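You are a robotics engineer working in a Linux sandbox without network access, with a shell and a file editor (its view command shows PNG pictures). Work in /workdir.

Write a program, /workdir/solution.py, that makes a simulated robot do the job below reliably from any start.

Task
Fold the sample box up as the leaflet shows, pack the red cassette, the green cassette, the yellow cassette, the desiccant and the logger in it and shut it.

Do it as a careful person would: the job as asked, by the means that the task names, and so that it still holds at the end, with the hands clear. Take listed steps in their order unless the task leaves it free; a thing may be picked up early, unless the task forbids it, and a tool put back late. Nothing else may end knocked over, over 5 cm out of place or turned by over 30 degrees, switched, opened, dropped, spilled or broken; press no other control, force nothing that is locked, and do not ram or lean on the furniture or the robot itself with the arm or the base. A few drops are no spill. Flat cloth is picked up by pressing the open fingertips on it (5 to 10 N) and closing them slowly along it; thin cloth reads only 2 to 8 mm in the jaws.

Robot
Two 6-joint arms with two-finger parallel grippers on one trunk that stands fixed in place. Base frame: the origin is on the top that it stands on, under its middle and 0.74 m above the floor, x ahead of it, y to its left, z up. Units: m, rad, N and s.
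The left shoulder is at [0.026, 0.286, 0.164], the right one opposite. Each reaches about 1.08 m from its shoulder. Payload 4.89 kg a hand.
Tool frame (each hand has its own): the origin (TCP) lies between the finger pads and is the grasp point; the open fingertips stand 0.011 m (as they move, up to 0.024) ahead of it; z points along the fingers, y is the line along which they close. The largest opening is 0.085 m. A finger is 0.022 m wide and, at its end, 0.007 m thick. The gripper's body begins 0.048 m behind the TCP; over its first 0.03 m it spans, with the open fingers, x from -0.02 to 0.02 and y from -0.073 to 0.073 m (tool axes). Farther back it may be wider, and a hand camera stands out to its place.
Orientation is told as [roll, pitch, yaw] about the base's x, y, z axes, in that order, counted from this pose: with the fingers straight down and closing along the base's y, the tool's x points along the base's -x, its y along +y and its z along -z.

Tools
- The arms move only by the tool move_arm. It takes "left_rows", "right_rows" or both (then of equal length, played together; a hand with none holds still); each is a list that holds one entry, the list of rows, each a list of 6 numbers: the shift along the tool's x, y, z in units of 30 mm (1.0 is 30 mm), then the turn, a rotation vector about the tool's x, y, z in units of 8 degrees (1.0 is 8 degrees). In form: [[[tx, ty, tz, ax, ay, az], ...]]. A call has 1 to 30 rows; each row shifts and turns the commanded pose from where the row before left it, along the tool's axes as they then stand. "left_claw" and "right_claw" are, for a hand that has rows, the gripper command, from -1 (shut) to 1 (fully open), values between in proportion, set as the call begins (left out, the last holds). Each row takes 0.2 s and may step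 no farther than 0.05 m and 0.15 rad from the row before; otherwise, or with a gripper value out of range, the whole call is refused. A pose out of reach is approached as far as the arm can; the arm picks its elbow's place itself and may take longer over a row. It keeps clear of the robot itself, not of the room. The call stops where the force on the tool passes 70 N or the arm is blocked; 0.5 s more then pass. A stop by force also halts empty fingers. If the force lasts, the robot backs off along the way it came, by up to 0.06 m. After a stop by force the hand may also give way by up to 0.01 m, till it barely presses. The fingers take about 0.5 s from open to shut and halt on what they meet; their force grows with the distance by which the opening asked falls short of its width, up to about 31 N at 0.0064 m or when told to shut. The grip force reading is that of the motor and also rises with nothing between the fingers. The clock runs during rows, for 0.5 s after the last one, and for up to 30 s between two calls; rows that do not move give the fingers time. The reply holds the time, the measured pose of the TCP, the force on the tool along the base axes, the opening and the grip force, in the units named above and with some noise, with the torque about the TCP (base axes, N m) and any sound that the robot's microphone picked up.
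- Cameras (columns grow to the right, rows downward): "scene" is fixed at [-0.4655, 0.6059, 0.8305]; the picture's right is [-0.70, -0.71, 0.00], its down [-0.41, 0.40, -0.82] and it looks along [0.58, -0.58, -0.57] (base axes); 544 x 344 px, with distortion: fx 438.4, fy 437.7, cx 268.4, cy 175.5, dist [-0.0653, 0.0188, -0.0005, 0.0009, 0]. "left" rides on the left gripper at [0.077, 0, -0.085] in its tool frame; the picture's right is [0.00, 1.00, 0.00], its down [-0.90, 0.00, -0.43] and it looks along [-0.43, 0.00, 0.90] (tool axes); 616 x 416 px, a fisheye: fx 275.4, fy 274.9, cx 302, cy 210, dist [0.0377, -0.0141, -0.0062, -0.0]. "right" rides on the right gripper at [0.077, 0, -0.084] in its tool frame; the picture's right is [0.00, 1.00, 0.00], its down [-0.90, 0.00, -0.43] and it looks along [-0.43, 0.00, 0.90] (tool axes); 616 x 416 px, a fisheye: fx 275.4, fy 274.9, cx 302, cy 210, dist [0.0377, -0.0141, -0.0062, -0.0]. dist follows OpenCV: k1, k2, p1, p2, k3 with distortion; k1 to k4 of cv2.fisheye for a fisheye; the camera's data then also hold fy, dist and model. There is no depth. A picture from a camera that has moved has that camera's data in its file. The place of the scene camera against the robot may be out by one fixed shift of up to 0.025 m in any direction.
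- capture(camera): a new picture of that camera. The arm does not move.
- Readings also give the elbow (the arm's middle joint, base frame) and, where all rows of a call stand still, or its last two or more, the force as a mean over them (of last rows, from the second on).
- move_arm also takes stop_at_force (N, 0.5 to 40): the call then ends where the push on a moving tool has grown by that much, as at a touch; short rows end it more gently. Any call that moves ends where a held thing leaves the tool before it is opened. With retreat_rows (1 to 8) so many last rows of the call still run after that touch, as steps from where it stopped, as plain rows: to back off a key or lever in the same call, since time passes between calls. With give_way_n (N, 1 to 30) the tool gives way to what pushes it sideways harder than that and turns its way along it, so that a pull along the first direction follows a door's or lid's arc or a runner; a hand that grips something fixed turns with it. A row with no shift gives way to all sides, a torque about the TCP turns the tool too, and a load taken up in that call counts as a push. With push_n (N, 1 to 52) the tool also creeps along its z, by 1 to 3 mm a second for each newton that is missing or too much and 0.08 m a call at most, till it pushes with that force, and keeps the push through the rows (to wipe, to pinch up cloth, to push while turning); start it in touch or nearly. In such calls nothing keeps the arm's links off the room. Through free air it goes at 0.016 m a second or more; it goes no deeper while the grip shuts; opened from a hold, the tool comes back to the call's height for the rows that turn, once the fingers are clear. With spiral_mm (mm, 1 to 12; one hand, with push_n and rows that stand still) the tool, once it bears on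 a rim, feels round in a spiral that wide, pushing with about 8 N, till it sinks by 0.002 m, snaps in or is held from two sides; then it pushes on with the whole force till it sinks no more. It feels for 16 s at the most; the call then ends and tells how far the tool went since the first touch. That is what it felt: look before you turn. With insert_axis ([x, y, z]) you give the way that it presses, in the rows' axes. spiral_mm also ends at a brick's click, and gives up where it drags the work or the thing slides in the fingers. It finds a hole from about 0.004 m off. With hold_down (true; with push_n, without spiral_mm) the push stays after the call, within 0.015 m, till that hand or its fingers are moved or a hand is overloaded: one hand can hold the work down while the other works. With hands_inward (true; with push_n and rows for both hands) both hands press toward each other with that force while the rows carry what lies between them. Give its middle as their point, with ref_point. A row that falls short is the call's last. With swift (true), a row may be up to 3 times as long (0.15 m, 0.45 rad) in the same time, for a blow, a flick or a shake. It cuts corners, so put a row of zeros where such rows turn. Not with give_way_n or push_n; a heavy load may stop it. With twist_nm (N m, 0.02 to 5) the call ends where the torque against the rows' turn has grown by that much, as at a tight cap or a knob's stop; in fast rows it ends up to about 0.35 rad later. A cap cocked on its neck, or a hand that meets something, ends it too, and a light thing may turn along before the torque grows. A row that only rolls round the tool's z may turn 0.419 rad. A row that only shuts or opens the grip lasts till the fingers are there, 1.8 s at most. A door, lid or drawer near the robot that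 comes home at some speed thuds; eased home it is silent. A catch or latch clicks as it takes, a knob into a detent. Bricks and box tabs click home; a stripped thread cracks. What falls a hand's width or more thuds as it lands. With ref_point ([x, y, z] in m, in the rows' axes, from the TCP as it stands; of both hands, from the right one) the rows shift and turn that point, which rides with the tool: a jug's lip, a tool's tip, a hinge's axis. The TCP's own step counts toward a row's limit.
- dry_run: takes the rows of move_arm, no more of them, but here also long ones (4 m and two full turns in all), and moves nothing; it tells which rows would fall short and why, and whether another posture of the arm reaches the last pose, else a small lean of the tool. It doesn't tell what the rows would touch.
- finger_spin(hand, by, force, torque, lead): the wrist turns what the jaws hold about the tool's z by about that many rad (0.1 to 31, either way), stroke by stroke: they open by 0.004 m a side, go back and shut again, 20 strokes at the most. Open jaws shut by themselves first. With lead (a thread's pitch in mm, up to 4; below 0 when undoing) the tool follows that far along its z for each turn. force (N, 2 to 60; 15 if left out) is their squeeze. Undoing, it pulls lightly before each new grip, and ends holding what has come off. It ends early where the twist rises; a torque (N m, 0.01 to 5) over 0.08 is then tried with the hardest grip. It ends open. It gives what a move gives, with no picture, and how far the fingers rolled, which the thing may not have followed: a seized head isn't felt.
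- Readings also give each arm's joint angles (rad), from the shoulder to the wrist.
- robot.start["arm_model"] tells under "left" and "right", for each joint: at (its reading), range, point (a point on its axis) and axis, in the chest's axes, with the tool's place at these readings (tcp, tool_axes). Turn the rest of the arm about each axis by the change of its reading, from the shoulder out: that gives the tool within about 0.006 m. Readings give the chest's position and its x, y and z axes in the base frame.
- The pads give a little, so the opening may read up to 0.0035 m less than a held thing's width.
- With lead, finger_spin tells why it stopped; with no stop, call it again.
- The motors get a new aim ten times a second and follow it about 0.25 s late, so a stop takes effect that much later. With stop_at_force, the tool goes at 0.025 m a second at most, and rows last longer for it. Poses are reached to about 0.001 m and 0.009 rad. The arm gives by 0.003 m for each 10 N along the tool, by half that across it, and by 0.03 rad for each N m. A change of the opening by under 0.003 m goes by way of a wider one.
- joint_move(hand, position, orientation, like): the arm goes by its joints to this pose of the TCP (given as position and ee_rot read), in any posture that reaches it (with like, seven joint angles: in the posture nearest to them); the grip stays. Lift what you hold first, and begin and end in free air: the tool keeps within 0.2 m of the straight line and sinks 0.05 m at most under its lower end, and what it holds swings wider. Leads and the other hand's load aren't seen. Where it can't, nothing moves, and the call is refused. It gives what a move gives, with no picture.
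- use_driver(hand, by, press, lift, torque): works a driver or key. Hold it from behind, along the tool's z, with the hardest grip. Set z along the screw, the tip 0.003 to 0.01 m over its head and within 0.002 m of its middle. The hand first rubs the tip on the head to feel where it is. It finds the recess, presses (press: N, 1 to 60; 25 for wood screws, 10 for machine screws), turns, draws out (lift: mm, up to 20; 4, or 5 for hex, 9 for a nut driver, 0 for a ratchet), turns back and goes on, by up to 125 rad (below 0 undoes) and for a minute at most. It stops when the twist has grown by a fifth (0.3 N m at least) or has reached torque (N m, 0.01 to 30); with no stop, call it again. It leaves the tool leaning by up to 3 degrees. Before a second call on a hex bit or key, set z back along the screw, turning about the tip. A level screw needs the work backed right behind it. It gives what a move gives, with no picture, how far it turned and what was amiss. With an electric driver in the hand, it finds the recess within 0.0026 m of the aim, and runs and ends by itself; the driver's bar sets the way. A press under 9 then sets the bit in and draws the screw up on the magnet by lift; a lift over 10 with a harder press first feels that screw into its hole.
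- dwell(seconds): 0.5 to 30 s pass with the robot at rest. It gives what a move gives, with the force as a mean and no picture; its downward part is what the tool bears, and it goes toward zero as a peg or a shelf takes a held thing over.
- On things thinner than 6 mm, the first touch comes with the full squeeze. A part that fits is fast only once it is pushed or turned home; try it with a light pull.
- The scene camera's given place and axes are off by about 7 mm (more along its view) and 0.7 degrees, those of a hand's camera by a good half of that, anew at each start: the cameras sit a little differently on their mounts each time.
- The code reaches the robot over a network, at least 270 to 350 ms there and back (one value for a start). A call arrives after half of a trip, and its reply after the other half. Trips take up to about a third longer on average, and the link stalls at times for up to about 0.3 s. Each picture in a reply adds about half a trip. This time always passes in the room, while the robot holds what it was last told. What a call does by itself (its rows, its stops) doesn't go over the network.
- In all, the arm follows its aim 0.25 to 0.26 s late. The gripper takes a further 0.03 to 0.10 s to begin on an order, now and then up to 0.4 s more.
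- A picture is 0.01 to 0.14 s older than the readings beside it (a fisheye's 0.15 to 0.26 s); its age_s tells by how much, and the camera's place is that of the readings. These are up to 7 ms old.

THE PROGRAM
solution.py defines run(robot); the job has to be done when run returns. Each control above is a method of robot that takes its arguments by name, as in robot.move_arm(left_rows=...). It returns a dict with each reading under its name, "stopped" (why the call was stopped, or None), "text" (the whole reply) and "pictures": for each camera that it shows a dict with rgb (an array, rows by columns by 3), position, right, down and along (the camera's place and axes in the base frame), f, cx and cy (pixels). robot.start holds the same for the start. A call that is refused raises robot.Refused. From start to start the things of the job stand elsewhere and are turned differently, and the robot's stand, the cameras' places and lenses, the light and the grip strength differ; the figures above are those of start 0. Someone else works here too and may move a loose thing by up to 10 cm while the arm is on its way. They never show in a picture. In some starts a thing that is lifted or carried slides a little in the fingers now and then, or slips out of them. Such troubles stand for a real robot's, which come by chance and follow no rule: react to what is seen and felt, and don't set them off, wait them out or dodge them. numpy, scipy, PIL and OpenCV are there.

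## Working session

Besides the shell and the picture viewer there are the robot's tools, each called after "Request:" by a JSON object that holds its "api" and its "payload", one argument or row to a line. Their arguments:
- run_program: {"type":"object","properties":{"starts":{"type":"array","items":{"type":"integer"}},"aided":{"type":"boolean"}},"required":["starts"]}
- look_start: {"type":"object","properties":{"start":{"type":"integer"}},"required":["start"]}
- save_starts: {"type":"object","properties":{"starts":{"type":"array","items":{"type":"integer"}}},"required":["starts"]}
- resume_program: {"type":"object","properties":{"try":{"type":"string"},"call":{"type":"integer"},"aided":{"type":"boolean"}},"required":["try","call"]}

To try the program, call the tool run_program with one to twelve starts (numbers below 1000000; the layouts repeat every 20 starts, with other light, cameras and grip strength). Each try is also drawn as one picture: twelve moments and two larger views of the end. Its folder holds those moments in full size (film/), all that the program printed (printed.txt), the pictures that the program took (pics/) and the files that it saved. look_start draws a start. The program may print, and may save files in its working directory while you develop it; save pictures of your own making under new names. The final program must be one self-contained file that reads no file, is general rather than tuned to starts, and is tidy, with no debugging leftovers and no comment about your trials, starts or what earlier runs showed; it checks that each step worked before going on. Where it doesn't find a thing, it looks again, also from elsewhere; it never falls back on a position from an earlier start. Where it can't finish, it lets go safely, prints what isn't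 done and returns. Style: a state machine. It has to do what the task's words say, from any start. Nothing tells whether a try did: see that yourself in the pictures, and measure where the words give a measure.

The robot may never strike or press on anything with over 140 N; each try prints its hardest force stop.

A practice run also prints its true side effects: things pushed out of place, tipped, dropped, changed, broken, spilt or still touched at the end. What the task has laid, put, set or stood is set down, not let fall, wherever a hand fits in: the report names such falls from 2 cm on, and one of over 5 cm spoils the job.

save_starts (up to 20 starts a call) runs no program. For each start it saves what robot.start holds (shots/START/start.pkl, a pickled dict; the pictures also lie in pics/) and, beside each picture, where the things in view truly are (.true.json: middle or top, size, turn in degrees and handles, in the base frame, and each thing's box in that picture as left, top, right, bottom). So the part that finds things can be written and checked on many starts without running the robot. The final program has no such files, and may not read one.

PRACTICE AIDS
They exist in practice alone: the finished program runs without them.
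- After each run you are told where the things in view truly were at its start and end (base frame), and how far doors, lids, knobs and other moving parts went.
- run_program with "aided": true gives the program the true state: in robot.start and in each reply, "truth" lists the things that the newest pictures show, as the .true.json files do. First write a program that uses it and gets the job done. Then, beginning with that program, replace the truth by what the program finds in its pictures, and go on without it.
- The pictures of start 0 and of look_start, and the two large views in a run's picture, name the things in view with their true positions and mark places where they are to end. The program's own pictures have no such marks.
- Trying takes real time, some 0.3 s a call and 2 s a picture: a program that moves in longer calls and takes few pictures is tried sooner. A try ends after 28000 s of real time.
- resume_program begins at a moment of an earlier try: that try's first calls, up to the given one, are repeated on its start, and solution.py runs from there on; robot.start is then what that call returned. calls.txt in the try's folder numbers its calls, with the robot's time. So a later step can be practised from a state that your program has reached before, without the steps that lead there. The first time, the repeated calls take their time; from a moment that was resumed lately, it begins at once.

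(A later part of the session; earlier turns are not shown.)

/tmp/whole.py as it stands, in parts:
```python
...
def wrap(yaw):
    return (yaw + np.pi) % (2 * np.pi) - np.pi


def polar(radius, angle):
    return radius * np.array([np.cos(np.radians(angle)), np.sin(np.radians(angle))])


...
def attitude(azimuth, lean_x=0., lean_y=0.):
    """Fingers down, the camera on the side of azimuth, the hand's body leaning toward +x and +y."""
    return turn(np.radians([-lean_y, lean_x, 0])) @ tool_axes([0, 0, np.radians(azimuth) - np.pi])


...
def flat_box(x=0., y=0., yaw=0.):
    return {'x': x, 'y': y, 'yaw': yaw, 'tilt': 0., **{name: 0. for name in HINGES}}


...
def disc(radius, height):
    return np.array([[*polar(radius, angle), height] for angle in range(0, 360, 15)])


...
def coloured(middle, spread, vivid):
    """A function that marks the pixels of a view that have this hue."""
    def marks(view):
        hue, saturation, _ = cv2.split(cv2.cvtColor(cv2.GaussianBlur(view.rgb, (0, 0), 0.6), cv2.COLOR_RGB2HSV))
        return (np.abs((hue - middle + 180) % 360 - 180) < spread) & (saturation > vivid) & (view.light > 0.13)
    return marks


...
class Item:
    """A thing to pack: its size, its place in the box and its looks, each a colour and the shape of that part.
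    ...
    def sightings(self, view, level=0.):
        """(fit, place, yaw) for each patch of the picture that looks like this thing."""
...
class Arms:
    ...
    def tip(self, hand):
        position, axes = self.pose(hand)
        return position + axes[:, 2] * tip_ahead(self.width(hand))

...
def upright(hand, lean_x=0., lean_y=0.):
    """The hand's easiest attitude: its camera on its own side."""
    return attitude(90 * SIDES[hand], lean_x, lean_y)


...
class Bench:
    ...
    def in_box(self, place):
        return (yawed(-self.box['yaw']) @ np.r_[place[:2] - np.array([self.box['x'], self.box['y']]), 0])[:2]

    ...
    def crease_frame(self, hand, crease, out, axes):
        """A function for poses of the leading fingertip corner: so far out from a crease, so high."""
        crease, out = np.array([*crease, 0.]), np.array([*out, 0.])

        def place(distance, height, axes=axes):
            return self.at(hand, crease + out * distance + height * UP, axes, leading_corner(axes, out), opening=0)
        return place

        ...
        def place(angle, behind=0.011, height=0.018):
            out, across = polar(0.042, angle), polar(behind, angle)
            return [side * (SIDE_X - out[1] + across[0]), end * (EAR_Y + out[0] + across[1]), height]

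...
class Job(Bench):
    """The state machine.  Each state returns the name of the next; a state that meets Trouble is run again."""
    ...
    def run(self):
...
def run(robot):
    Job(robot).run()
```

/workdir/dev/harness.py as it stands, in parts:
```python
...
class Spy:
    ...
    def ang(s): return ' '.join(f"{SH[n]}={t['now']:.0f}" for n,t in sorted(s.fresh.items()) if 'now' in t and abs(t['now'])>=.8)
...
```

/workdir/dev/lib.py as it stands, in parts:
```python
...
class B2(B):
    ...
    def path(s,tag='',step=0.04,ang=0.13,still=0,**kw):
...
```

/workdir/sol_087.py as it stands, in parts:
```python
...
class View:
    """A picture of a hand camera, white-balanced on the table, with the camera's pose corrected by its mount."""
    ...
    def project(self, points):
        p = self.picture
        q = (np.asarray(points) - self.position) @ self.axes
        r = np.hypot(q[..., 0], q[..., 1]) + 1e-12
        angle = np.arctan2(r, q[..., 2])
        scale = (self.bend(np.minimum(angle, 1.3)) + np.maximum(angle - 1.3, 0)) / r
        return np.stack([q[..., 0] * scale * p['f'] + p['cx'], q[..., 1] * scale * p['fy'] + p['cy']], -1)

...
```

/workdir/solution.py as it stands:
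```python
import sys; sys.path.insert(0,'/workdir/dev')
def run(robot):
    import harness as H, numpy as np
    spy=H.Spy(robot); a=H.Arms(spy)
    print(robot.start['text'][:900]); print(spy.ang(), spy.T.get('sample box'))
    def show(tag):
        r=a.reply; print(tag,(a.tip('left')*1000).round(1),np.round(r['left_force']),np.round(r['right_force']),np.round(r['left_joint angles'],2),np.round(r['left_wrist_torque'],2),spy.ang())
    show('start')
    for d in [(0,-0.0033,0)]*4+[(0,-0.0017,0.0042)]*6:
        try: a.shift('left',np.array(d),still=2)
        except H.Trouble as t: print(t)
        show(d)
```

Request:
{"api": "resume_program", "payload": {
  "try": "088_start113",
  "call": 205,
  "aided": true
}}

```text
start 113: the program ran to its end; ended at 500 s after 10 calls; force stops 0; side effects: sample box is still touched; sample box inner is still touched; picture: runs/089_start113/film.png
truly, at the start (base frame, m): sample box middle [0.191, -0.213, 0.002], turned 174.0 degrees; red cassette middle [0.397, 0.074, 0.016], turned 12.0 degrees; sample box inside top [0.191, -0.215, 0.003], turned 174.0 degrees; green cassette middle [0.227, 0.189, 0.016], turned 30.0 degrees; yellow cassette middle [0.384, 0.243, 0.016], turned -166.0 degrees; desiccant middle [0.606, 0.063, 0.015], turned 25.0 degrees; logger middle [0.358, 0.156, 0.01], turned -140.0 degrees; leaflet middle [0.464, -0.27, 0.133], turned -107.0 degrees; salt pot middle [0.459, 0.165, 0.03], turned -79.0 degrees; weighing dish middle [0.579, 0.325, 0.012], turned -95.0 degrees; spare beaker middle [0.518, 0.045, 0.048], turned -93.0 degrees; sample box left side middle [0.297, -0.225, 0.002], turned to 0.0 degrees (shut 90.0, open 0.0); sample box left front ear middle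 [0.309, -0.114, 0.002], turned to -0.0 degrees (shut 90.0, open 0.0); sample box left back ear middle [0.284, -0.336, 0.002], turned to 0.0 degrees (shut 90.0, open 0.0)
truly, at the end (base frame, m): sample box middle [0.171, -0.019, 0.001], turned -179.0 degrees; red cassette middle [0.397, 0.074, 0.016], turned 12.0 degrees; sample box inside top [0.171, -0.021, 0.003], turned -179.0 degrees; green cassette middle [0.32, 0.301, 0.016], turned 28.0 degrees; yellow cassette middle [0.384, 0.243, 0.016], turned -166.0 degrees; desiccant middle [0.606, 0.063, 0.015], turned 25.0 degrees; logger middle [0.358, 0.156, 0.01], turned -140.0 degrees; sample box inner wall middle [0.169, 0.137, 0.031], turned to 7.5 degrees (shut 90.0, open 0.0); sample box wall top middle [0.17, 0.12, 0.01], turned to 37.1 degrees (shut 90.0, open 0.0); sample box back wall middle [0.172, -0.131, 0.002], turned to 0.4 degrees (shut 90.0, open 0.0); sample box left back ear middle [0.236, -0.103, 0.035], turned to 87.7 degrees (shut 90.0, open 0.0); sample box right back ear middle [0.106, -0.104, 0.036], turned to 89.0 degrees (shut 90.0, open 0.0); sample box front wall middle [0.17, 0.092, 0.004], turned to 6.4 degrees (shut 90.0, open 0.0); sample box left side middle [0.262, -0.018, 0.025], turned to 68.9 degrees (shut 90.0, open 0.0); sample box right side middle [0.079, -0.02, 0.024], turned to 65.8 degrees (shut 90.0, open 0.0); sample box right front ear middle [0.105, 0.063, 0.036], turned to 90.4 degrees (shut 90.0, open 0.0)
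truly, parts that move: sample box left side turns from 90 (shut) to 0 (open) degrees: 0 at the start, 0 to 130.5 on the way, 68.9 at the end; sample box left front ear turns from 90 (shut) to 0 (open) degrees: -0 at the start, -0 to 164.1 on the way, 89.1 at the end; sample box left back ear turns from 90 (shut) to 0 (open) degrees: 0 at the start, 0 to 162.2 on the way, 87.7 at the end; sample box front wall turns from 90 (shut) to 0 (open) degrees: -0 at the start, -0.2 to 14.5 on the way, 6.4 at the end; sample box wall top turns from 90 (shut) to 0 (open) degrees: -0 at the start, -0 to 52.1 on the way, 37.1 at the end; sample box inner wall turns from 90 (shut) to 0 (open) degrees: 0 at the start, 0 to 14 on the way, 7.5 at the end; sample box right front ear turns from 90 (shut) to 0 (open) degrees: -0 at the start, -0 to 166.6 on the way, 90.4 at the end; sample box right side turns from 90 (shut) to 0 (open) degrees: 0 at the start, 0 to 124.5 on the way, 65.8 at the end
1.8, -3.4, 32.4]
right_wrist_torque: [-0.22, 0.08, 0.0]
right_opening: 0.0001
right_grasp_force: 17.4
right_joint angles: [0.763, -0.014, 0.0, 2.655, 2.815, 1.396, -0.803]
right_elbow: [0.0524, -0.4217, 0.5896]
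left joints allow a turn about the tool's z of: [0.349, -5.585]
chest position: [-0.0001, 0.0, 0.164]
chest axes: [[1.0, 0.0, 0.0002], [0.0, 1.0, -0.0001], [-0.0002, 0.0001, 1.0]]
IW=3 LBE=88 LS=69 RBE=89 RFE=90 RS=66 WT=24 {'name': 'sample box', 'centre': [0.171, -0.019, 0.001], 'size': [0.163, 0.173, 0.003], 'yaw': -179.0, 'tilt': 0, 'foot_top_z': [0.0, 0.003]}
start [157.5 189.1   1.4] [ 0. -1.  0.] [-2. -3. 32.] [ 0.55 -0.33  0.    2.74  2.34  1.52 -2.58] [-0.01  0.01  0.03] IW=3 LBE=88 LS=69 RBE=89 RFE=90 RS=66 WT=24
(0, -0.0033, 0) [157.6 184.8   0.9] [ 1. -0. -0.] [-2. -4. 33.] [ 0.56 -0.31  0.    2.74  2.35  1.52 -2.57] [ 0.01 -0.01  0.  ] IW=3 LBE=88 LS=69 RBE=89 RFE=90 RS=66 WT=24
(0, -0.0033, 0) [158.  181.5   1.5] [0. 0. 0.] [-2. -3. 32.] [ 0.58 -0.3   0.    2.73  2.36  1.52 -2.56] [-0.01  0.03  0.02] IW=3 LBE=88 LS=69 RBE=89 RFE=90 RS=66 WT=24
(0, -0.0033, 0) [158.4 179.4   1.5] [0. 3. 0.] [-2. -3. 32.] [ 0.58 -0.29  0.    2.72  2.36  1.52 -2.55] [-0.06  0.   -0.01] IW=3 LBE=88 LS=69 RBE=89 RFE=90 RS=66 WT=24
(0, -0.0033, 0) [158.7 178.3   3.1] [-0. 15.  7.] [-2. -4. 32.] [ 0.59 -0.29  0.    2.72  2.35  1.52 -2.54] [-0.08  0.01 -0.05] IW=4 LBE=88 LS=69 RBE=89 RFE=90 RS=66 WT=26
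(0, -0.0017, 0.0042) [158.5 175.9   6.9] [-1. 10.  5.] [-1. -4. 32.] [ 0.59 -0.3   0.    2.71  2.34  1.52 -2.54] [-0.07 -0.01 -0.02] IW=5 LBE=88 LS=69 RBE=89 RFE=90 RS=66 WT=30
(0, -0.0017, 0.0042) [158.6 173.9   9.8] [2. 6. 3.] [-1. -4. 32.] [ 0.6  -0.3   0.    2.7   2.33  1.52 -2.53] [-0.03  0.03  0.  ] IW=6 LBE=88 LS=69 RBE=89 RFE=90 RS=66 WT=33
(0, -0.0017, 0.0042) [158.2 171.1  13.9] [-1.  4.  2.] [-1. -4. 32.] [ 0.61 -0.31  0.    2.69  2.31  1.52 -2.52] [ 0.    0.   -0.04] FW=1 IW=7 LBE=88 LS=69 RBE=89 RFE=90 RS=66 WT=36
(0, -0.0017, 0.0042) [158.9 169.   18.9] [-0.  1.  0.] [-1. -3. 32.] [ 0.62 -0.32  0.    2.67  2.28  1.52 -2.52] [-0.03 -0.05  0.  ] FW=3 IW=7 LBE=88 LS=69 RBE=89 RFE=90 RS=66 WT=36
(0, -0.0017, 0.0042) [158.5 167.4  21.7] [-0.  3.  2.] [-1. -4. 32.] [ 0.62 -0.32  0.    2.66  2.27  1.52 -2.51] [-0.02  0.    0.  ] FW=4 IW=7 LBE=88 LS=69 RBE=89 RFE=90 RS=66 WT=37
(0, -0.0017, 0.0042) [158.6 165.6  25.4] [-0.  1.  0.] [-1. -4. 32.] [ 0.63 -0.33  0.    2.66  2.26  1.52 -2.5 ] [-0.03  0.01 -0.02] FW=6 IW=8 LBE=88 LS=69 RBE=89 RFE=90 RS=66 WT=37
```

```bash
cd /workdir; cp sol_087.py solution.py; python - <<'E'
import sys,json,glob,cv2,numpy as np
sys.path.insert(0,'/workdir/dev')
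import os; os.chdir('/tmp')
import harness as H
def load(f):
    j=json.load(open(f[:-4]+'.json')); j['rgb']=cv2.imread(f)[...,::-1].copy(); return H.View('left',j,np.zeros(6))
for n in (534,536,540,542):
    v=load(f'/workdir/runs/088_start119/pics/{n}_left.png')
    c=v.project(np.array([0.22,0.062,0.03]))
    hsv=cv2.cvtColor(cv2.GaussianBlur(v.rgb,(0,0),0.6),cv2.COLOR_RGB2HSV)
    print(n,c.round(),v.gain)
    x,y=c.round().astype(int)
    for dx in range(-28,29,4): print('   ',dx,v.picture['rgb'][y,x+dx],hsv[y,x+dx].round(2))
E
python - <<'E'
import cv2,glob,numpy as np
ims=[]
for r,ns in (('088_start115',(265,281,282)),('088_start112',(435,443,450))):
    for n in ns:
        f=glob.glob(f'/workdir/runs/{r}/pics/{n:03d}_*.png')[0]; im=cv2.imread(f); cv2.putText(im,r[-3:]+' '+f.split('/')[-1],(5,20),0,0.7,(0,0,255),2); ims.append(im)
cv2.imwrite('/workdir/v/b.png',np.vstack([np.hstack(ims[:3]),np.hstack(ims[3:])]))
E
```

```text
534 [333.  92.] [0.95165765 1.         1.0823637 ]
    -28 [223 208 191] [2.3300e+01 4.0000e-02 2.1016e+02]
    -24 [254 254 202] [8.1440e+01 1.3000e-01 2.5402e+02]
    -20 [255 255 187] [7.4440e+01 2.0000e-01 2.5458e+02]
    -16 [255 255 253] [2.1492e+02 1.1000e-01 2.7217e+02]
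    -12 [255 255 254] [2.1711e+02 1.2000e-01 2.7462e+02]
    -8 [233 218 148] [ 59.08   0.24 229.23]
    -4 [255 255 181] [7.1900e+01 2.4000e-01 2.5488e+02]
    0 [255 255 166] [ 69.66   0.29 253.85]
    4 [255 255 247] [2.0760e+02 9.0000e-02 2.6555e+02]
    8 [254 254 254] [2.1709e+02 1.2000e-01 2.7434e+02]
    12 [254 253 185] [7.3080e+01 2.0000e-01 2.5331e+02]
    16 [255 252 158] [ 66.93   0.31 251.31]
    20 [201 179 148] [3.7430e+01 1.7000e-01 1.9225e+02]
    24 [175 139  96] [ 33.96   0.38 165.44]
    28 [158 125  85] [ 33.73   0.39 151.12]
536 [350. 171.] [0.9528308 1.        1.0825943]
    -28 [116  96  67] [ 37.06   0.34 108.94]
    -24 [183 169 146] [4.0340e+01 1.0000e-01 1.7352e+02]
    -20 [253 251 161] [ 68.84   0.3  252.23]
    -16 [252 251 115] [ 65.54   0.49 252.31]
    -12 [255 255 250] [2.1222e+02 1.0000e-01 2.6895e+02]
    -8 [255 255 253] [2.1516e+02 1.1000e-01 2.7217e+02]
    -4 [255 251 134] [ 64.47   0.41 249.57]
    0 [255 254  93] [ 64.54   0.6  254.11]
    4 [250 248 153] [ 68.23   0.32 250.59]
    8 [255 255 255] [2.1761e+02 1.2000e-01 2.7491e+02]
    12 [255 255 177] [7.1470e+01 2.5000e-01 2.5425e+02]
    16 [253 252 104] [ 64.82   0.54 252.14]
    20 [205 185 152] [4.2210e+01 1.7000e-01 1.9535e+02]
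    24 [154 122  85] [ 32.73   0.37 146.28]
    28 [155 123  87] [ 32.14   0.36 148.39]
540 [299. 167.] [0.95153695 1.         1.0873859 ]
    -28 [65 76 52] [105.67   0.22  84.15]
    -24 [85 87 63] [81.37  0.19 93.86]
    -20 [255 252 185] [6.938e+01 2.100e-01 2.481e+02]
    -16 [252 250 110] [ 65.06   0.5  250.66]
    -12 [255 255 249] [2.1067e+02 9.0000e-02 2.6789e+02]
    -8 [255 255 234] [1.6051e+02 5.0000e-02 2.5459e+02]
    -4 [255 231  94] [ 55.14   0.56 240.84]
    0 [240 219 118] [ 55.1    0.4  232.98]
    4 [255 255 254] [2.1749e+02 1.2000e-01 2.7535e+02]
    8 [255 255 226] [1.0688e+02 6.0000e-02 2.5477e+02]
    12 [255 254 109] [ 64.76   0.52 252.78]
    16 [193 176 142] [4.4980e+01 1.8000e-01 1.8625e+02]
    20 [158 126  88] [ 33.58   0.37 149.11]
    24 [163 130  90] [ 33.72   0.37 154.28]
    28 [151 121  85] [ 33.03   0.36 143.55]
542 [297. 160.] [0.9531094 1.        1.0878608]
    -28 [125  98  66] [ 32.86   0.39 119.83]
    -24 [129 102  70] [ 32.79   0.38 122.46]
    -20 [129 108  83] [ 33.41   0.25 126.83]
    -16 [239 207 125] [ 46.36   0.4  226.69]
    -12 [246 207 102] [ 47.05   0.51 234.91]
    -8 [224 214 195] [6.3540e+01 1.0000e-02 2.1325e+02]
    -4 [216 195 146] [ 46.46   0.24 207.33]
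    0 [254 210  82] [ 47.76   0.62 242.51]
    4 [232 194  93] [ 46.72   0.53 217.43]
    8 [203 193 175] [5.3440e+01 2.0000e-02 1.9316e+02]
    12 [214 192 142] [ 45.71   0.25 204.63]
    16 [228 186  76] [ 46.16   0.6  216.31]
    20 [178 165 148] [3.3460e+01 8.0000e-02 1.6534e+02]
    24 [106  83  58] [ 32.1    0.38 100.27]
    28 [103  82  56] [33.83  0.38 98.59]
```

View /workdir/v/b.png

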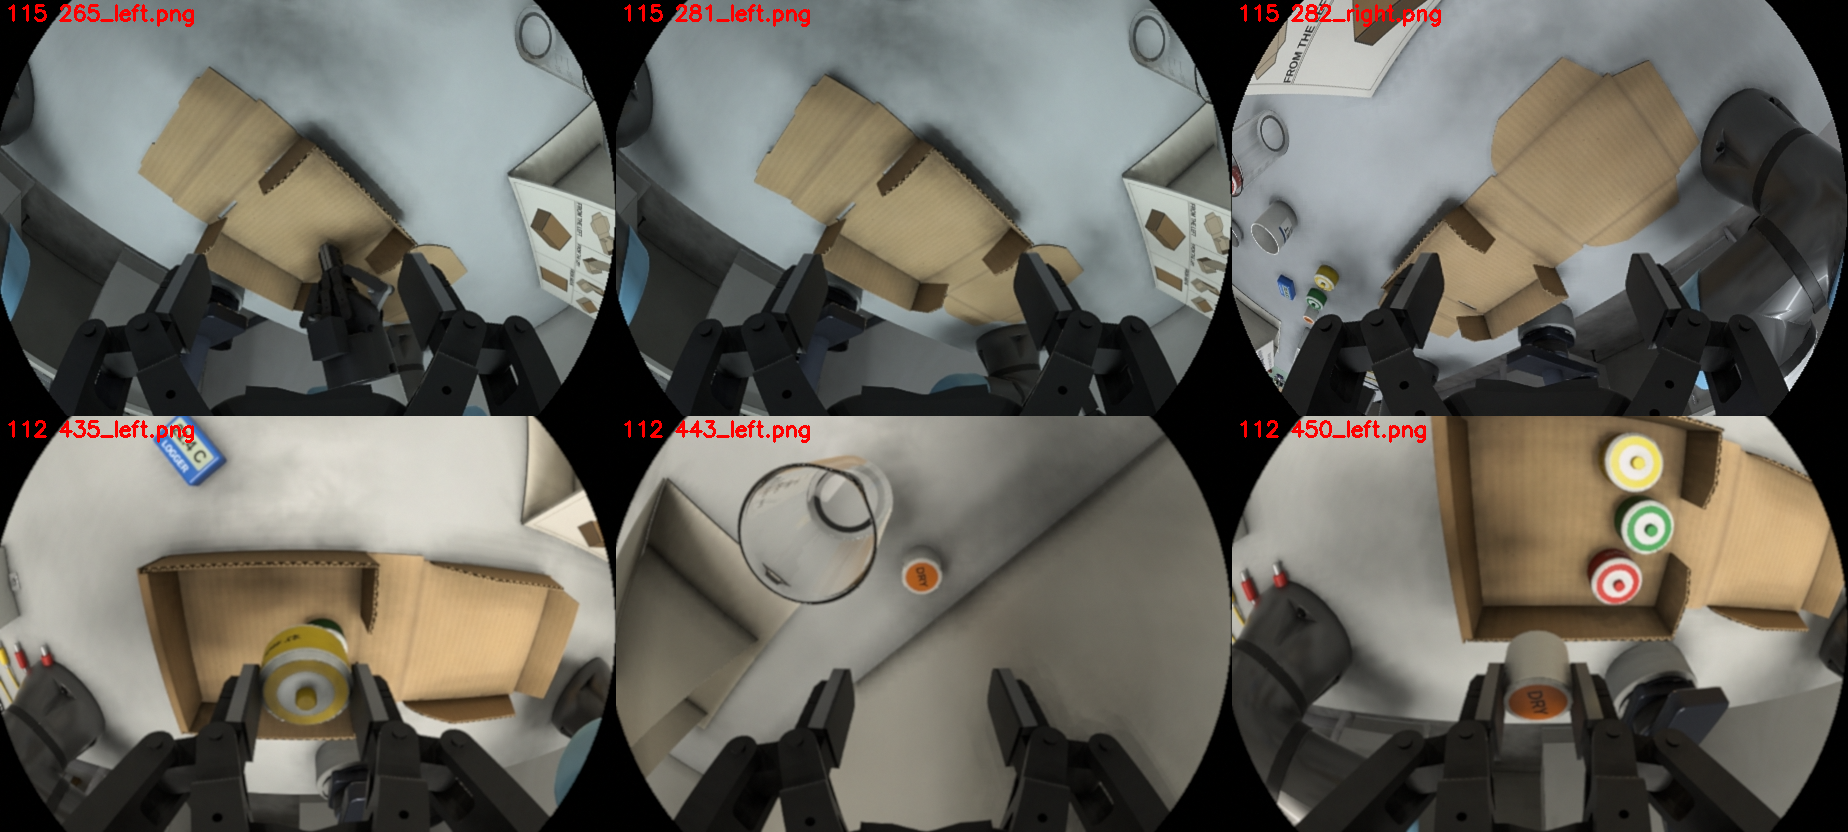

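```bash
cd /workdir; python - <<'E'
import glob
r='runs/088_start115'
caps=[l.split()[0] for l in open(r+'/calls.txt') if 'capture' in l]
pics=[p.split('/')[-1] for p in sorted(glob.glob(r+'/pics/*.png'))][3:]
print([(c,p) for c,p in zip(caps,pics) if 240<int(p[:3])<325])
E
sed -n 218,242p runs/088_start115/calls.txt | tr '\n' ';'
cat > dev/yel.py <<'E'
import sys,json,glob,cv2,numpy as np,os
sys.path.insert(0,'/workdir/dev'); os.chdir('/tmp')
import harness as H
from multiprocessing import Pool
def load(f):
    j=json.load(open(f[:-4]+'.json')); j['rgb']=cv2.imread(f)[...,::-1].copy(); return H.View('left',j,np.zeros(6))
def item(c): return H.Item('y',[(c,H.disc(0.0175,0.027)),(c,H.disc(0.0205,0.03))],0.041,0.032,(0,0))
its=[item(H.coloured(53,10,0.25)),item(H.coloured(61,18,0.25)),item(H.coloured(61,18,0.2))]
def one(run):
    fs=sorted(glob.glob(run+'/pics/*_left.png'))[1:]; out=[]; cnt=np.zeros(len(its),int)
    for f in fs[:12]+fs[-16:]:
        v=load(f); res=[[(round(float(s[0]),2),s[1].round(3).tolist()) for s in it.sightings(v) if v.position[2]>0.5*np.linalg.norm(s[1]-v.position[:2])] for it in its]
        cnt+=[len(r) for r in res]
        if len({len(r) for r in res})>1: out.append((f[-12:-4],res))
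    return run[-8:],cnt,out
with Pool(4) as p:
    for name,cnt,out in p.imap(one,sorted(glob.glob('/workdir/runs/08[78]_*'))):
        print(name,cnt)
        for o in out: print('    ',*o)
E
OMP_NUM_THREADS=1 timeout 500 python dev/yel.py
```

```text
[('204', '245_left.png'), ('217', '259_left.png'), ('218', '260_right.png'), ('222', '265_left.png'), ('237', '281_left.png'), ('238', '282_right.png'), ('244', '289_left.png'), ('245', '290_right.png'), ('249', '294_left.png'), ('269', '316_left.png'), ('270', '317_right.png'), ('274', '321_left.png')]
218 506.7 s capture;219 510.9 s move_arm;220 514.2 s move_arm;221 516.6 s move_arm;222 516.9 s capture;223 521.2 s move_arm;224 524.9 s move_arm;225 527.3 s move_arm;226 529.4 s move_arm;227 532.2 s move_arm;228 534.2 s move_arm;229 536.0 s move_arm;230 540.1 s move_arm;231 546.3 s move_arm;232 548.8 s move_arm;233 550.0 s move_arm;234 553.2 s move_arm;235 556.7 s move_arm;236 558.5 s move_arm;237 558.8 s capture;238 559.4 s capture;239 561.3 s move_arm;240 562.7 s move_arm;241 564.9 s move_arm;242 567.2 s move_arm;start100 [28 28 26]
     013_left [[(0.98, [0.52, 0.086]), (0.78, [0.491, 0.068])], [(0.98, [0.52, 0.086]), (0.78, [0.491, 0.068])], []]
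     026_left [[(0.88, [0.523, 0.096])], [(0.88, [0.523, 0.096])], [(0.92, [0.523, 0.097]), (0.76, [0.505, 0.111])]]
     516_left [[(0.87, [0.223, 0.069]), (0.76, [0.236, 0.11])], [(0.87, [0.223, 0.069]), (0.76, [0.236, 0.11])], []]
     535_left [[(0.89, [0.217, 0.068])], [(0.9, [0.217, 0.068])], [(0.85, [0.217, 0.068]), (0.7, [0.23, 0.091])]]
start101 [31 31 31]
start102 [19 19 19]
start103 [29 29 30]
     517_left [[(0.93, [0.134, 0.527]), (0.98, [0.21, 0.07])], [(0.93, [0.134, 0.527]), (0.98, [0.21, 0.07])], [(0.82, [0.097, 0.522]), (0.91, [0.134, 0.528]), (1.0, [0.21, 0.07])]]
start104 [24 24 24]
     483_left [[], [], [(0.7, [0.122, 0.077])]]
     524_left [[(0.78, [0.22, 0.067]), (0.76, [0.233, 0.091])], [(0.72, [0.219, 0.066]), (0.76, [0.233, 0.091])], [(0.76, [0.233, 0.091])]]
start105 [18 18 19]
     018_left [[(1.0, [0.248, 0.133])], [(1.0, [0.248, 0.133])], [(0.99, [0.248, 0.133]), (0.74, [0.25, 0.111])]]
start106 [20 20 20]
start107 [18 18 18]
start108 [13 13 12]
     516_left [[(0.82, [0.157, 0.166])], [(0.82, [0.157, 0.166])], []]
start109 [19 19 20]
     028_left [[(1.0, [0.147, 0.194])], [(1.0, [0.147, 0.194])], [(0.97, [0.147, 0.194]), (0.74, [0.163, 0.211])]]
start110 [22 22 22]
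start111 [20 20 22]
     039_left [[(0.77, [0.345, 0.055])], [(0.77, [0.345, 0.055])], [(0.79, [0.345, 0.055]), (0.7, [0.362, 0.07])]]
     399_left [[], [], [(0.7, [0.332, 0.068])]]
start112 [24 24 27]
     026_left [[], [], [(0.7, [0.326, 0.0])]]
     028_left [[(0.91, [0.322, -0.0])], [(0.91, [0.322, -0.0])], [(1.0, [0.324, -0.034]), (0.89, [0.322, -0.001])]]
     036_left [[(0.87, [0.327, -0.002])], [(0.87, [0.327, -0.002])], [(0.99, [0.32, -0.036]), (0.82, [0.327, -0.002])]]
     458_left [[(0.77, [0.215, 0.058])], [(0.72, [0.214, 0.058])], []]
     464_left [[(0.88, [0.143, 0.541]), (0.9, [0.224, 0.062])], [(0.88, [0.143, 0.541]), (0.9, [0.224, 0.062])], [(0.71, [0.098, 0.538]), (0.82, [0.143, 0.542]), (0.86, [0.224, 0.061])]]
start113 [19 20 20]
     461_left [[(0.96, [0.382, 0.245])], [(0.82, [0.191, 0.074]), (0.96, [0.382, 0.245])], [(0.82, [0.191, 0.074]), (0.94, [0.382, 0.245])]]
start114 [14 15 16]
     021_left [[(0.9, [0.42, 0.23])], [(0.9, [0.42, 0.23])], [(0.88, [0.42, 0.23]), (0.7, [0.399, 0.222])]]
     456_left [[(0.93, [0.412, 0.225])], [(0.72, [0.191, 0.073]), (0.93, [0.412, 0.225])], [(0.72, [0.191, 0.073]), (0.91, [0.412, 0.225])]]
start115 [17 18 18]
     521_left [[(0.97, [0.347, 0.186])], [(0.87, [0.186, 0.069]), (0.97, [0.347, 0.186])], [(0.85, [0.186, 0.068]), (0.94, [0.347, 0.186])]]
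start116 [22 22 23]
     508_left [[(0.82, [0.216, 0.065])], [(0.82, [0.216, 0.065])], [(0.8, [0.216, 0.065]), (0.7, [0.231, 0.09])]]
start117 [21 21 20]
     484_left [[(0.73, [0.193, 0.069]), (0.96, [0.411, 0.277])], [(0.73, [0.193, 0.069]), (0.96, [0.411, 0.277])], [(0.94, [0.411, 0.277])]]
start118 [22 22 23]
     502_left [[(0.81, [0.215, 0.058])], [(0.8, [0.215, 0.058])], [(0.78, [0.215, 0.058]), (0.72, [0.229, 0.084])]]
start119 [ 9 20 22]
     013_left [[(0.83, [0.257, 0.2])], [(0.99, [0.269, 0.232]), (0.83, [0.257, 0.2])], [(0.98, [0.268, 0.231]), (0.8, [0.258, 0.2])]]
     018_left [[(0.86, [0.268, 0.208])], [(0.93, [0.266, 0.238]), (0.86, [0.268, 0.208])], [(0.93, [0.266, 0.238]), (0.83, [0.268, 0.209])]]
     026_left [[], [(0.98, [0.263, 0.226])], [(1.0, [0.263, 0.226])]]
     028_left [[(0.85, [0.29, -0.118])], [(0.85, [0.29, -0.118]), (1.0, [0.263, 0.222])], [(0.85, [0.29, -0.118]), (0.99, [0.263, 0.222])]]
     039_left [[(0.8, [0.286, 0.226])], [(0.98, [0.259, 0.23]), (0.8, [0.286, 0.226])], [(0.99, [0.259, 0.23]), (0.83, [0.286, 0.226])]]
     507_left [[], [(0.9, [0.207, 0.062])], [(0.88, [0.207, 0.062])]]
     513_left [[], [(1.0, [0.222, 0.063])], [(0.97, [0.222, 0.063])]]
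     528_left [[], [(0.94, [0.219, 0.063])], [(0.92, [0.219, 0.063])]]
     534_left [[], [], [(1.0, [0.221, 0.064])]]
     536_left [[], [(0.95, [0.22, 0.063])], [(0.91, [0.22, 0.063])]]
     540_left [[], [(0.94, [0.217, 0.064])], [(0.88, [0.218, 0.064])]]
     550_left [[], [], [(0.75, [0.203, 0.066])]]
     554_left [[], [(0.91, [0.215, 0.059])], [(0.87, [0.215, 0.059])]]
```

```bash
cd /workdir; cat dev/ed.py; cat > dev/fw.py <<'E'
import harness as H, numpy as np
def go(robot,path):
    spy=H.Spy(robot); job=spy.job=H.Job(spy); a=job.arms; a.opening={'left':0,'right':0}
    b=spy.T['sample box']; job.box=H.flat_box(*b['centre'][:2]); job.box['yaw']=H.wrap(np.radians(b['yaw']+180))
    axes=H.attitude(0,5); place=job.crease_frame('left',(0,H.END_Y),(0,1),H.upright('left',5))
    def show(tag):
        r=a.reply; t=job.in_box(a.tip('left')); print(tag,f'out {(t[1]-H.END_Y-0.007)*1000:.1f} z {a.tip("left")[2]*1000:.1f}',np.round(r['left_force']),' '.join(w for w in spy.ang().split() if w[:2] in('FW','WT','IW')))
    show('start')
    for p in path:
        try: a.go('left',*[place(*q,axes) for q in p],step=0.01,still=1)
        except H.Trouble as t: print(t)
        show('')
ARC=[tuple(H.polar(*p)+[0,H.CARD/2]) for p in [(0.095, 15), (0.089, 30), (0.086, 45), (0.085, 60), (0.085, 75), (0.085, 90), (0.085, 105), (0.085, 112)]]
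E
cat > solution.py <<'E'
import sys; sys.path.insert(0,'/workdir/dev')
def run(robot):
    import fw
    fw.go(robot,[[(0.111,0.001)],[(0.108,0.001)],[(0.105,0.001)],[(0.102,0.001)],[(0.097,0.013)]]+[[p] for p in fw.ARC[:4]])
E
```

```text
def sub(f,a,b,n=1):
    f='/workdir/'+f; s=open(f).read(); assert s.count(a)>=1,(f,a); open(f,'w').write(s.replace(a,b) if n==0 else s.replace(a,b,n))
```

Request:
{"api": "resume_program", "payload": {
  "try": "088_start115",
  "call": 230,
  "aided": true
}}

```text
start 115: the program ran to its end; ended at 553 s after 9 calls; force stops 0; side effects: sample box is still touched; picture: runs/090_start115/film.png
truly, at the start (base frame, m): sample box middle [0.165, -0.211, 0.002], turned 145.0 degrees; red cassette middle [0.573, 0.12, 0.016], turned 3.0 degrees; sample box inside top [0.164, -0.212, 0.003], turned 145.0 degrees; green cassette middle [0.35, 0.283, 0.016], turned -133.0 degrees; yellow cassette middle [0.349, 0.184, 0.016], turned -158.0 degrees; desiccant middle [0.243, 0.11, 0.015], turned -149.0 degrees; logger middle [0.16, 0.085, 0.01], turned 161.0 degrees; spare beaker middle [0.518, -0.005, 0.048], turned -93.0 degrees; weighing dish middle [0.579, 0.275, 0.012], turned -95.0 degrees; leaflet middle [0.508, -0.349, 0.133], turned -89.0 degrees; salt pot middle [0.459, 0.115, 0.03], turned -79.0 degrees; sample box left front ear middle [0.316, -0.179, 0.002], turned to -0.0 degrees (shut 90.0, open 0.0); sample box inner wall middle [0.261, -0.073, 0.002], turned to -0.0 degrees (shut 90.0, open 0.0); sample box wall top middle [0.245, -0.096, 0.002], turned to -0.0 degrees (shut 90.0, open 0.0); sample box front wall middle [0.229, -0.119, 0.002], turned to -0.0 degrees (shut 90.0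, open 0.0)
truly, at the end (base frame, m): sample box middle [0.171, -0.018, 0.001], turned -180.0 degrees; red cassette middle [0.573, 0.12, 0.016], turned 3.0 degrees; sample box inside top [0.171, -0.02, 0.003], turned -180.0 degrees; green cassette middle [0.35, 0.283, 0.016], turned -133.0 degrees; yellow cassette middle [0.349, 0.184, 0.016], turned -158.0 degrees; desiccant middle [0.348, 0.373, 0.015], turned -150.0 degrees; logger middle [0.42, 0.328, 0.01], turned 105.0 degrees; sample box back wall middle [0.172, -0.13, 0.002], turned to 0.5 degrees (shut 90.0, open 0.0); sample box left back ear middle [0.237, -0.102, 0.035], turned to 89.1 degrees (shut 90.0, open 0.0); sample box right back ear middle [0.105, -0.104, 0.036], turned to 86.1 degrees (shut 90.0, open 0.0); sample box inner wall middle [0.17, 0.149, 0.01], turned to 2.9 degrees (shut 90.0, open 0.0); sample box wall top middle [0.17, 0.122, 0.003], turned to 11.7 degrees (shut 90.0, open 0.0); sample box right front ear middle [0.104, 0.065, 0.037], turned to 89.2 degrees (shut 90.0, open 0.0); sample box front wall middle [0.17, 0.093, 0.002], turned to 0.2 degrees (shut 90.0, open 0.0); sample box right side middle [0.079, -0.019, 0.024], turned to 63.6 degrees (shut 90.0, open 0.0); sample box left side middle [0.262, -0.018, 0.025], turned to 68.6 degrees (shut 90.0, open 0.0)
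truly, parts that move: sample box left front ear turns from 90 (shut) to 0 (open) degrees: -0 at the start, -0 to 160.6 on the way, 87.1 at the end; sample box inner wall turns from 90 (shut) to 0 (open) degrees: -0 at the start, -1.5 to 18.1 on the way, 2.9 at the end; sample box wall top turns from 90 (shut) to 0 (open) degrees: -0 at the start, -0 to 34.7 on the way, 11.7 at the end; sample box front wall turns from 90 (shut) to 0 (open) degrees: -0 at the start, -0 to 3 on the way, 0.2 at the end; sample box left side turns from 90 (shut) to 0 (open) degrees: -0 at the start, -0 to 130.7 on the way, 68.6 at the end; sample box right front ear turns from 90 (shut) to 0 (open) degrees: -0 at the start, -0 to 164.8 on the way, 89.2 at the end; sample box right side turns from 90 (shut) to 0 (open) degrees: 0 at the start, 0 to 125.7 on the way, 63.6 at the end; sample box back wall turns from 90 (shut) to 0 (open) degrees: -0 at the start, -0 to 0.5 on the way, 0.5 at the end
start out 113.8 z 1.0 [0. 0. 0.] IW=-2 WT=1
 out 110.4 z 0.8 [-0.  1.  0.] IW=-2 WT=1
 out 108.3 z 1.8 [0. 0. 1.] IW=-2 WT=1
 out 106.2 z 1.8 [-0. -0.  0.] IW=-2 WT=1
 out 103.4 z 1.3 [ 1.  3. -0.] IW=-1 WT=2
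 out 100.3 z 14.4 [4. 8. 1.] IW=6 WT=9
 out 94.7 z 27.3 [ 1. 10.  3.] FW=1 IW=13 WT=16
 out 78.2 z 48.2 [-0.  5.  2.] FW=3 IW=18 WT=35
 out 60.2 z 64.0 [-0. -0. -0.] IW=3 WT=12
 out 42.1 z 76.2 [-0. -0.  0.] IW=3 WT=12
```

```bash
cd /workdir; cat > solution.py <<'E'
import sys; sys.path.insert(0,'/workdir/dev')
def run(robot):
    import fw
    fw.go(robot,[[(0.102,0.001)]+fw.ARC[:1]]+[[p] for p in fw.ARC[1:]])
E
```

```text
(no output)
```

Request:
{"api": "resume_program", "payload": {
  "try": "088_start113",
  "call": 205,
  "aided": true
}}

```text
start 113: the program ran to its end; ended at 498 s after 8 calls; force stops 0; side effects: sample box is still touched; sample box inner is still touched; picture: runs/091_start113/film.png
truly, at the start (base frame, m): sample box middle [0.191, -0.213, 0.002], turned 174.0 degrees; red cassette middle [0.397, 0.074, 0.016], turned 12.0 degrees; sample box inside top [0.191, -0.215, 0.003], turned 174.0 degrees; green cassette middle [0.227, 0.189, 0.016], turned 30.0 degrees; yellow cassette middle [0.384, 0.243, 0.016], turned -166.0 degrees; desiccant middle [0.606, 0.063, 0.015], turned 25.0 degrees; logger middle [0.358, 0.156, 0.01], turned -140.0 degrees; leaflet middle [0.464, -0.27, 0.133], turned -107.0 degrees; salt pot middle [0.459, 0.165, 0.03], turned -79.0 degrees; weighing dish middle [0.579, 0.325, 0.012], turned -95.0 degrees; spare beaker middle [0.518, 0.045, 0.048], turned -93.0 degrees; sample box left side middle [0.297, -0.225, 0.002], turned to 0.0 degrees (shut 90.0, open 0.0); sample box left front ear middle [0.309, -0.114, 0.002], turned to -0.0 degrees (shut 90.0, open 0.0); sample box left back ear middle [0.284, -0.336, 0.002], turned to 0.0 degrees (shut 90.0, open 0.0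)
truly, at the end (base frame, m): sample box middle [0.171, -0.019, 0.001], turned -179.0 degrees; red cassette middle [0.397, 0.074, 0.016], turned 12.0 degrees; green cassette middle [0.32, 0.301, 0.016], turned 28.0 degrees; yellow cassette middle [0.384, 0.243, 0.016], turned -166.0 degrees; desiccant middle [0.606, 0.063, 0.015], turned 25.0 degrees; logger middle [0.358, 0.156, 0.01], turned -140.0 degrees; sample box inner wall middle [0.17, 0.052, 0.069], turned to 11.3 degrees (shut 90.0, open 0.0); sample box wall top middle [0.17, 0.075, 0.053], turned to 55.4 degrees (shut 90.0, open 0.0); sample box back wall middle [0.172, -0.131, 0.002], turned to 0.4 degrees (shut 90.0, open 0.0); sample box left back ear middle [0.236, -0.103, 0.035], turned to 87.7 degrees (shut 90.0, open 0.0); sample box right back ear middle [0.106, -0.104, 0.036], turned to 89.0 degrees (shut 90.0, open 0.0); sample box front wall middle [0.17, 0.072, 0.026], turned to 78.7 degrees (shut 90.0, open 0.0); sample box right front ear middle [0.105, 0.06, 0.036], turned to 96.7 degrees (shut 90.0, open 0.0); sample box left front ear middle [0.233, 0.062, 0.035], turned to 94.6 degrees (shut 90.0, open 0.0); sample box left side middle [0.262, -0.018, 0.025], turned to 69.0 degrees (shut 90.0, open 0.0); sample box right side middle [0.079, -0.02, 0.024], turned to 65.9 degrees (shut 90.0, open 0.0)
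truly, parts that move: sample box left side turns from 90 (shut) to 0 (open) degrees: 0 at the start, 0 to 69 on the way, 69 at the end; sample box left front ear turns from 90 (shut) to 0 (open) degrees: -0 at the start, -0 to 94.7 on the way, 94.6 at the end; sample box left back ear turns from 90 (shut) to 0 (open) degrees: 0 at the start, 0 to 87.8 on the way, 87.7 at the end; sample box inner wall turns from 90 (shut) to 0 (open) degrees: 3 at the start, 3 to 12.4 on the way, 11.3 at the end; sample box back wall turns from 90 (shut) to 0 (open) degrees: 0.4 at the start, 0.4 to 0.4 on the way, 0.4 at the end; sample box wall top turns from 90 (shut) to 0 (open) degrees: 23.9 at the start, 23.9 to 57.2 on the way, 55.4 at the end; sample box right back ear turns from 90 (shut) to 0 (open) degrees: 89 at the start, 89 to 89 on the way, 89 at the end; sample box front wall turns from 90 (shut) to 0 (open) degrees: 0.2 at the start, 0.2 to 78.7 on the way, 78.7 at the end
start out 114.8 z 1.4 [ 0. -1.  0.] IW=3 WT=24
 out 91.8 z 26.2 [-0.  1. -0.] FW=6 IW=7 WT=37
 out 77.6 z 46.6 [-1.  3.  0.] FW=12 IW=10 WT=45
 out 60.6 z 63.4 [-0.  2.  0.] FW=20 IW=12 WT=51
 out 42.2 z 76.4 [-1.  2. -1.] FW=27 IW=12 WT=55
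 out 21.8 z 83.7 [-1.  2.  0.] FW=40 IW=12 WT=57
 out -0.8 z 88.4 [-1.  1.  2.] FW=56 IW=11 WT=56
 out -23.1 z 84.9 [0. 1. 2.] FW=71 IW=11 WT=57
 out -33.6 z 81.9 [1. 1. 3.] FW=79 IW=11 WT=55
```

```bash
cd /workdir; cat > solution.py <<'E'
import sys; sys.path.insert(0,'/workdir/dev')
def run(robot):
    import fw
    fw.go(robot,[[(0.11,0.001)],[(0.107,0.0065)],[(0.104,0.012)],[(0.098,0.019)]]+[[p] for p in fw.ARC])
E
```

```text
(no output)
```

Request:
{"api": "resume_program", "payload": {
  "try": "088_start113",
  "call": 205,
  "aided": true
}}

```text
start 113: the program ran to its end; ended at 503 s after 12 calls; force stops 0; side effects: sample box is still touched; sample box inner is still touched; picture: runs/092_start113/film.png
truly, at the start (base frame, m): sample box middle [0.191, -0.213, 0.002], turned 174.0 degrees; red cassette middle [0.397, 0.074, 0.016], turned 12.0 degrees; sample box inside top [0.191, -0.215, 0.003], turned 174.0 degrees; green cassette middle [0.227, 0.189, 0.016], turned 30.0 degrees; yellow cassette middle [0.384, 0.243, 0.016], turned -166.0 degrees; desiccant middle [0.606, 0.063, 0.015], turned 25.0 degrees; logger middle [0.358, 0.156, 0.01], turned -140.0 degrees; leaflet middle [0.464, -0.27, 0.133], turned -107.0 degrees; salt pot middle [0.459, 0.165, 0.03], turned -79.0 degrees; weighing dish middle [0.579, 0.325, 0.012], turned -95.0 degrees; spare beaker middle [0.518, 0.045, 0.048], turned -93.0 degrees; sample box left side middle [0.297, -0.225, 0.002], turned to 0.0 degrees (shut 90.0, open 0.0); sample box left front ear middle [0.309, -0.114, 0.002], turned to -0.0 degrees (shut 90.0, open 0.0); sample box left back ear middle [0.284, -0.336, 0.002], turned to 0.0 degrees (shut 90.0, open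 0.0)
truly, at the end (base frame, m): sample box middle [0.171, -0.019, 0.001], turned -179.0 degrees; red cassette middle [0.397, 0.074, 0.016], turned 12.0 degrees; green cassette middle [0.32, 0.301, 0.016], turned 28.0 degrees; yellow cassette middle [0.384, 0.243, 0.016], turned -166.0 degrees; desiccant middle [0.606, 0.063, 0.015], turned 25.0 degrees; logger middle [0.358, 0.156, 0.01], turned -140.0 degrees; sample box inner wall middle [0.17, 0.056, 0.068], turned to 11.4 degrees (shut 90.0, open 0.0); sample box wall top middle [0.17, 0.079, 0.052], turned to 62.4 degrees (shut 90.0, open 0.0); sample box back wall middle [0.172, -0.131, 0.002], turned to 0.4 degrees (shut 90.0, open 0.0); sample box left back ear middle [0.236, -0.103, 0.035], turned to 87.7 degrees (shut 90.0, open 0.0); sample box right back ear middle [0.106, -0.103, 0.036], turned to 89.0 degrees (shut 90.0, open 0.0); sample box front wall middle [0.17, 0.075, 0.026], turned to 73.3 degrees (shut 90.0, open 0.0); sample box right front ear middle [0.105, 0.061, 0.036], turned to 94.2 degrees (shut 90.0, open 0.0); sample box left front ear middle [0.233, 0.064, 0.035], turned to 92.0 degrees (shut 90.0, open 0.0); sample box left side middle [0.262, -0.018, 0.025], turned to 69.0 degrees (shut 90.0, open 0.0); sample box right side middle [0.079, -0.02, 0.024], turned to 65.8 degrees (shut 90.0, open 0.0)
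truly, parts that move: sample box left side turns from 90 (shut) to 0 (open) degrees: 0 at the start, 0 to 69 on the way, 69 at the end; sample box left front ear turns from 90 (shut) to 0 (open) degrees: -0 at the start, -0 to 92 on the way, 92 at the end; sample box left back ear turns from 90 (shut) to 0 (open) degrees: 0 at the start, 0 to 87.8 on the way, 87.7 at the end; sample box inner wall turns from 90 (shut) to 0 (open) degrees: 3 at the start, 3 to 12.7 on the way, 11.4 at the end; sample box back wall turns from 90 (shut) to 0 (open) degrees: 0.4 at the start, 0.4 to 0.4 on the way, 0.4 at the end; sample box wall top turns from 90 (shut) to 0 (open) degrees: 23.9 at the start, 23.9 to 62.7 on the way, 62.4 at the end; sample box right back ear turns from 90 (shut) to 0 (open) degrees: 89 at the start, 89 to 89 on the way, 89 at the end; sample box front wall turns from 90 (shut) to 0 (open) degrees: 0.2 at the start, -0.1 to 73.3 on the way, 73.3 at the end
start out 114.8 z 1.4 [ 0. -1.  0.] IW=3 WT=24
 out 109.0 z 1.5 [ 1. -0. -0.] IW=3 WT=24
 out 106.4 z 8.1 [-0.  0.  0.] IW=3 WT=24
 out 104.0 z 13.6 [-1.  2.  1.] FW=1 IW=3 WT=26
 out 97.9 z 21.5 [-0.  5.  2.] IW=7 WT=35
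 out 92.3 z 27.7 [-1.  4.  2.] IW=9 WT=42
 out 77.0 z 47.4 [-1.  1.  0.] FW=12 IW=11 WT=46
 out 59.9 z 63.6 [0. 2. 2.] FW=20 IW=13 WT=52
 out 40.2 z 75.7 [1. 2. 1.] FW=27 IW=12 WT=57
 out 21.1 z 84.1 [0. 3. 1.] FW=39 IW=12 WT=60
 out -0.5 z 87.7 [-0.  2.  1.] FW=54 IW=12 WT=59
 out -21.5 z 83.9 [-0.  1.  0.] FW=66 IW=12 WT=63
 out -31.8 z 80.8 [-0.  1.  2.] FW=73 IW=11 WT=62
```

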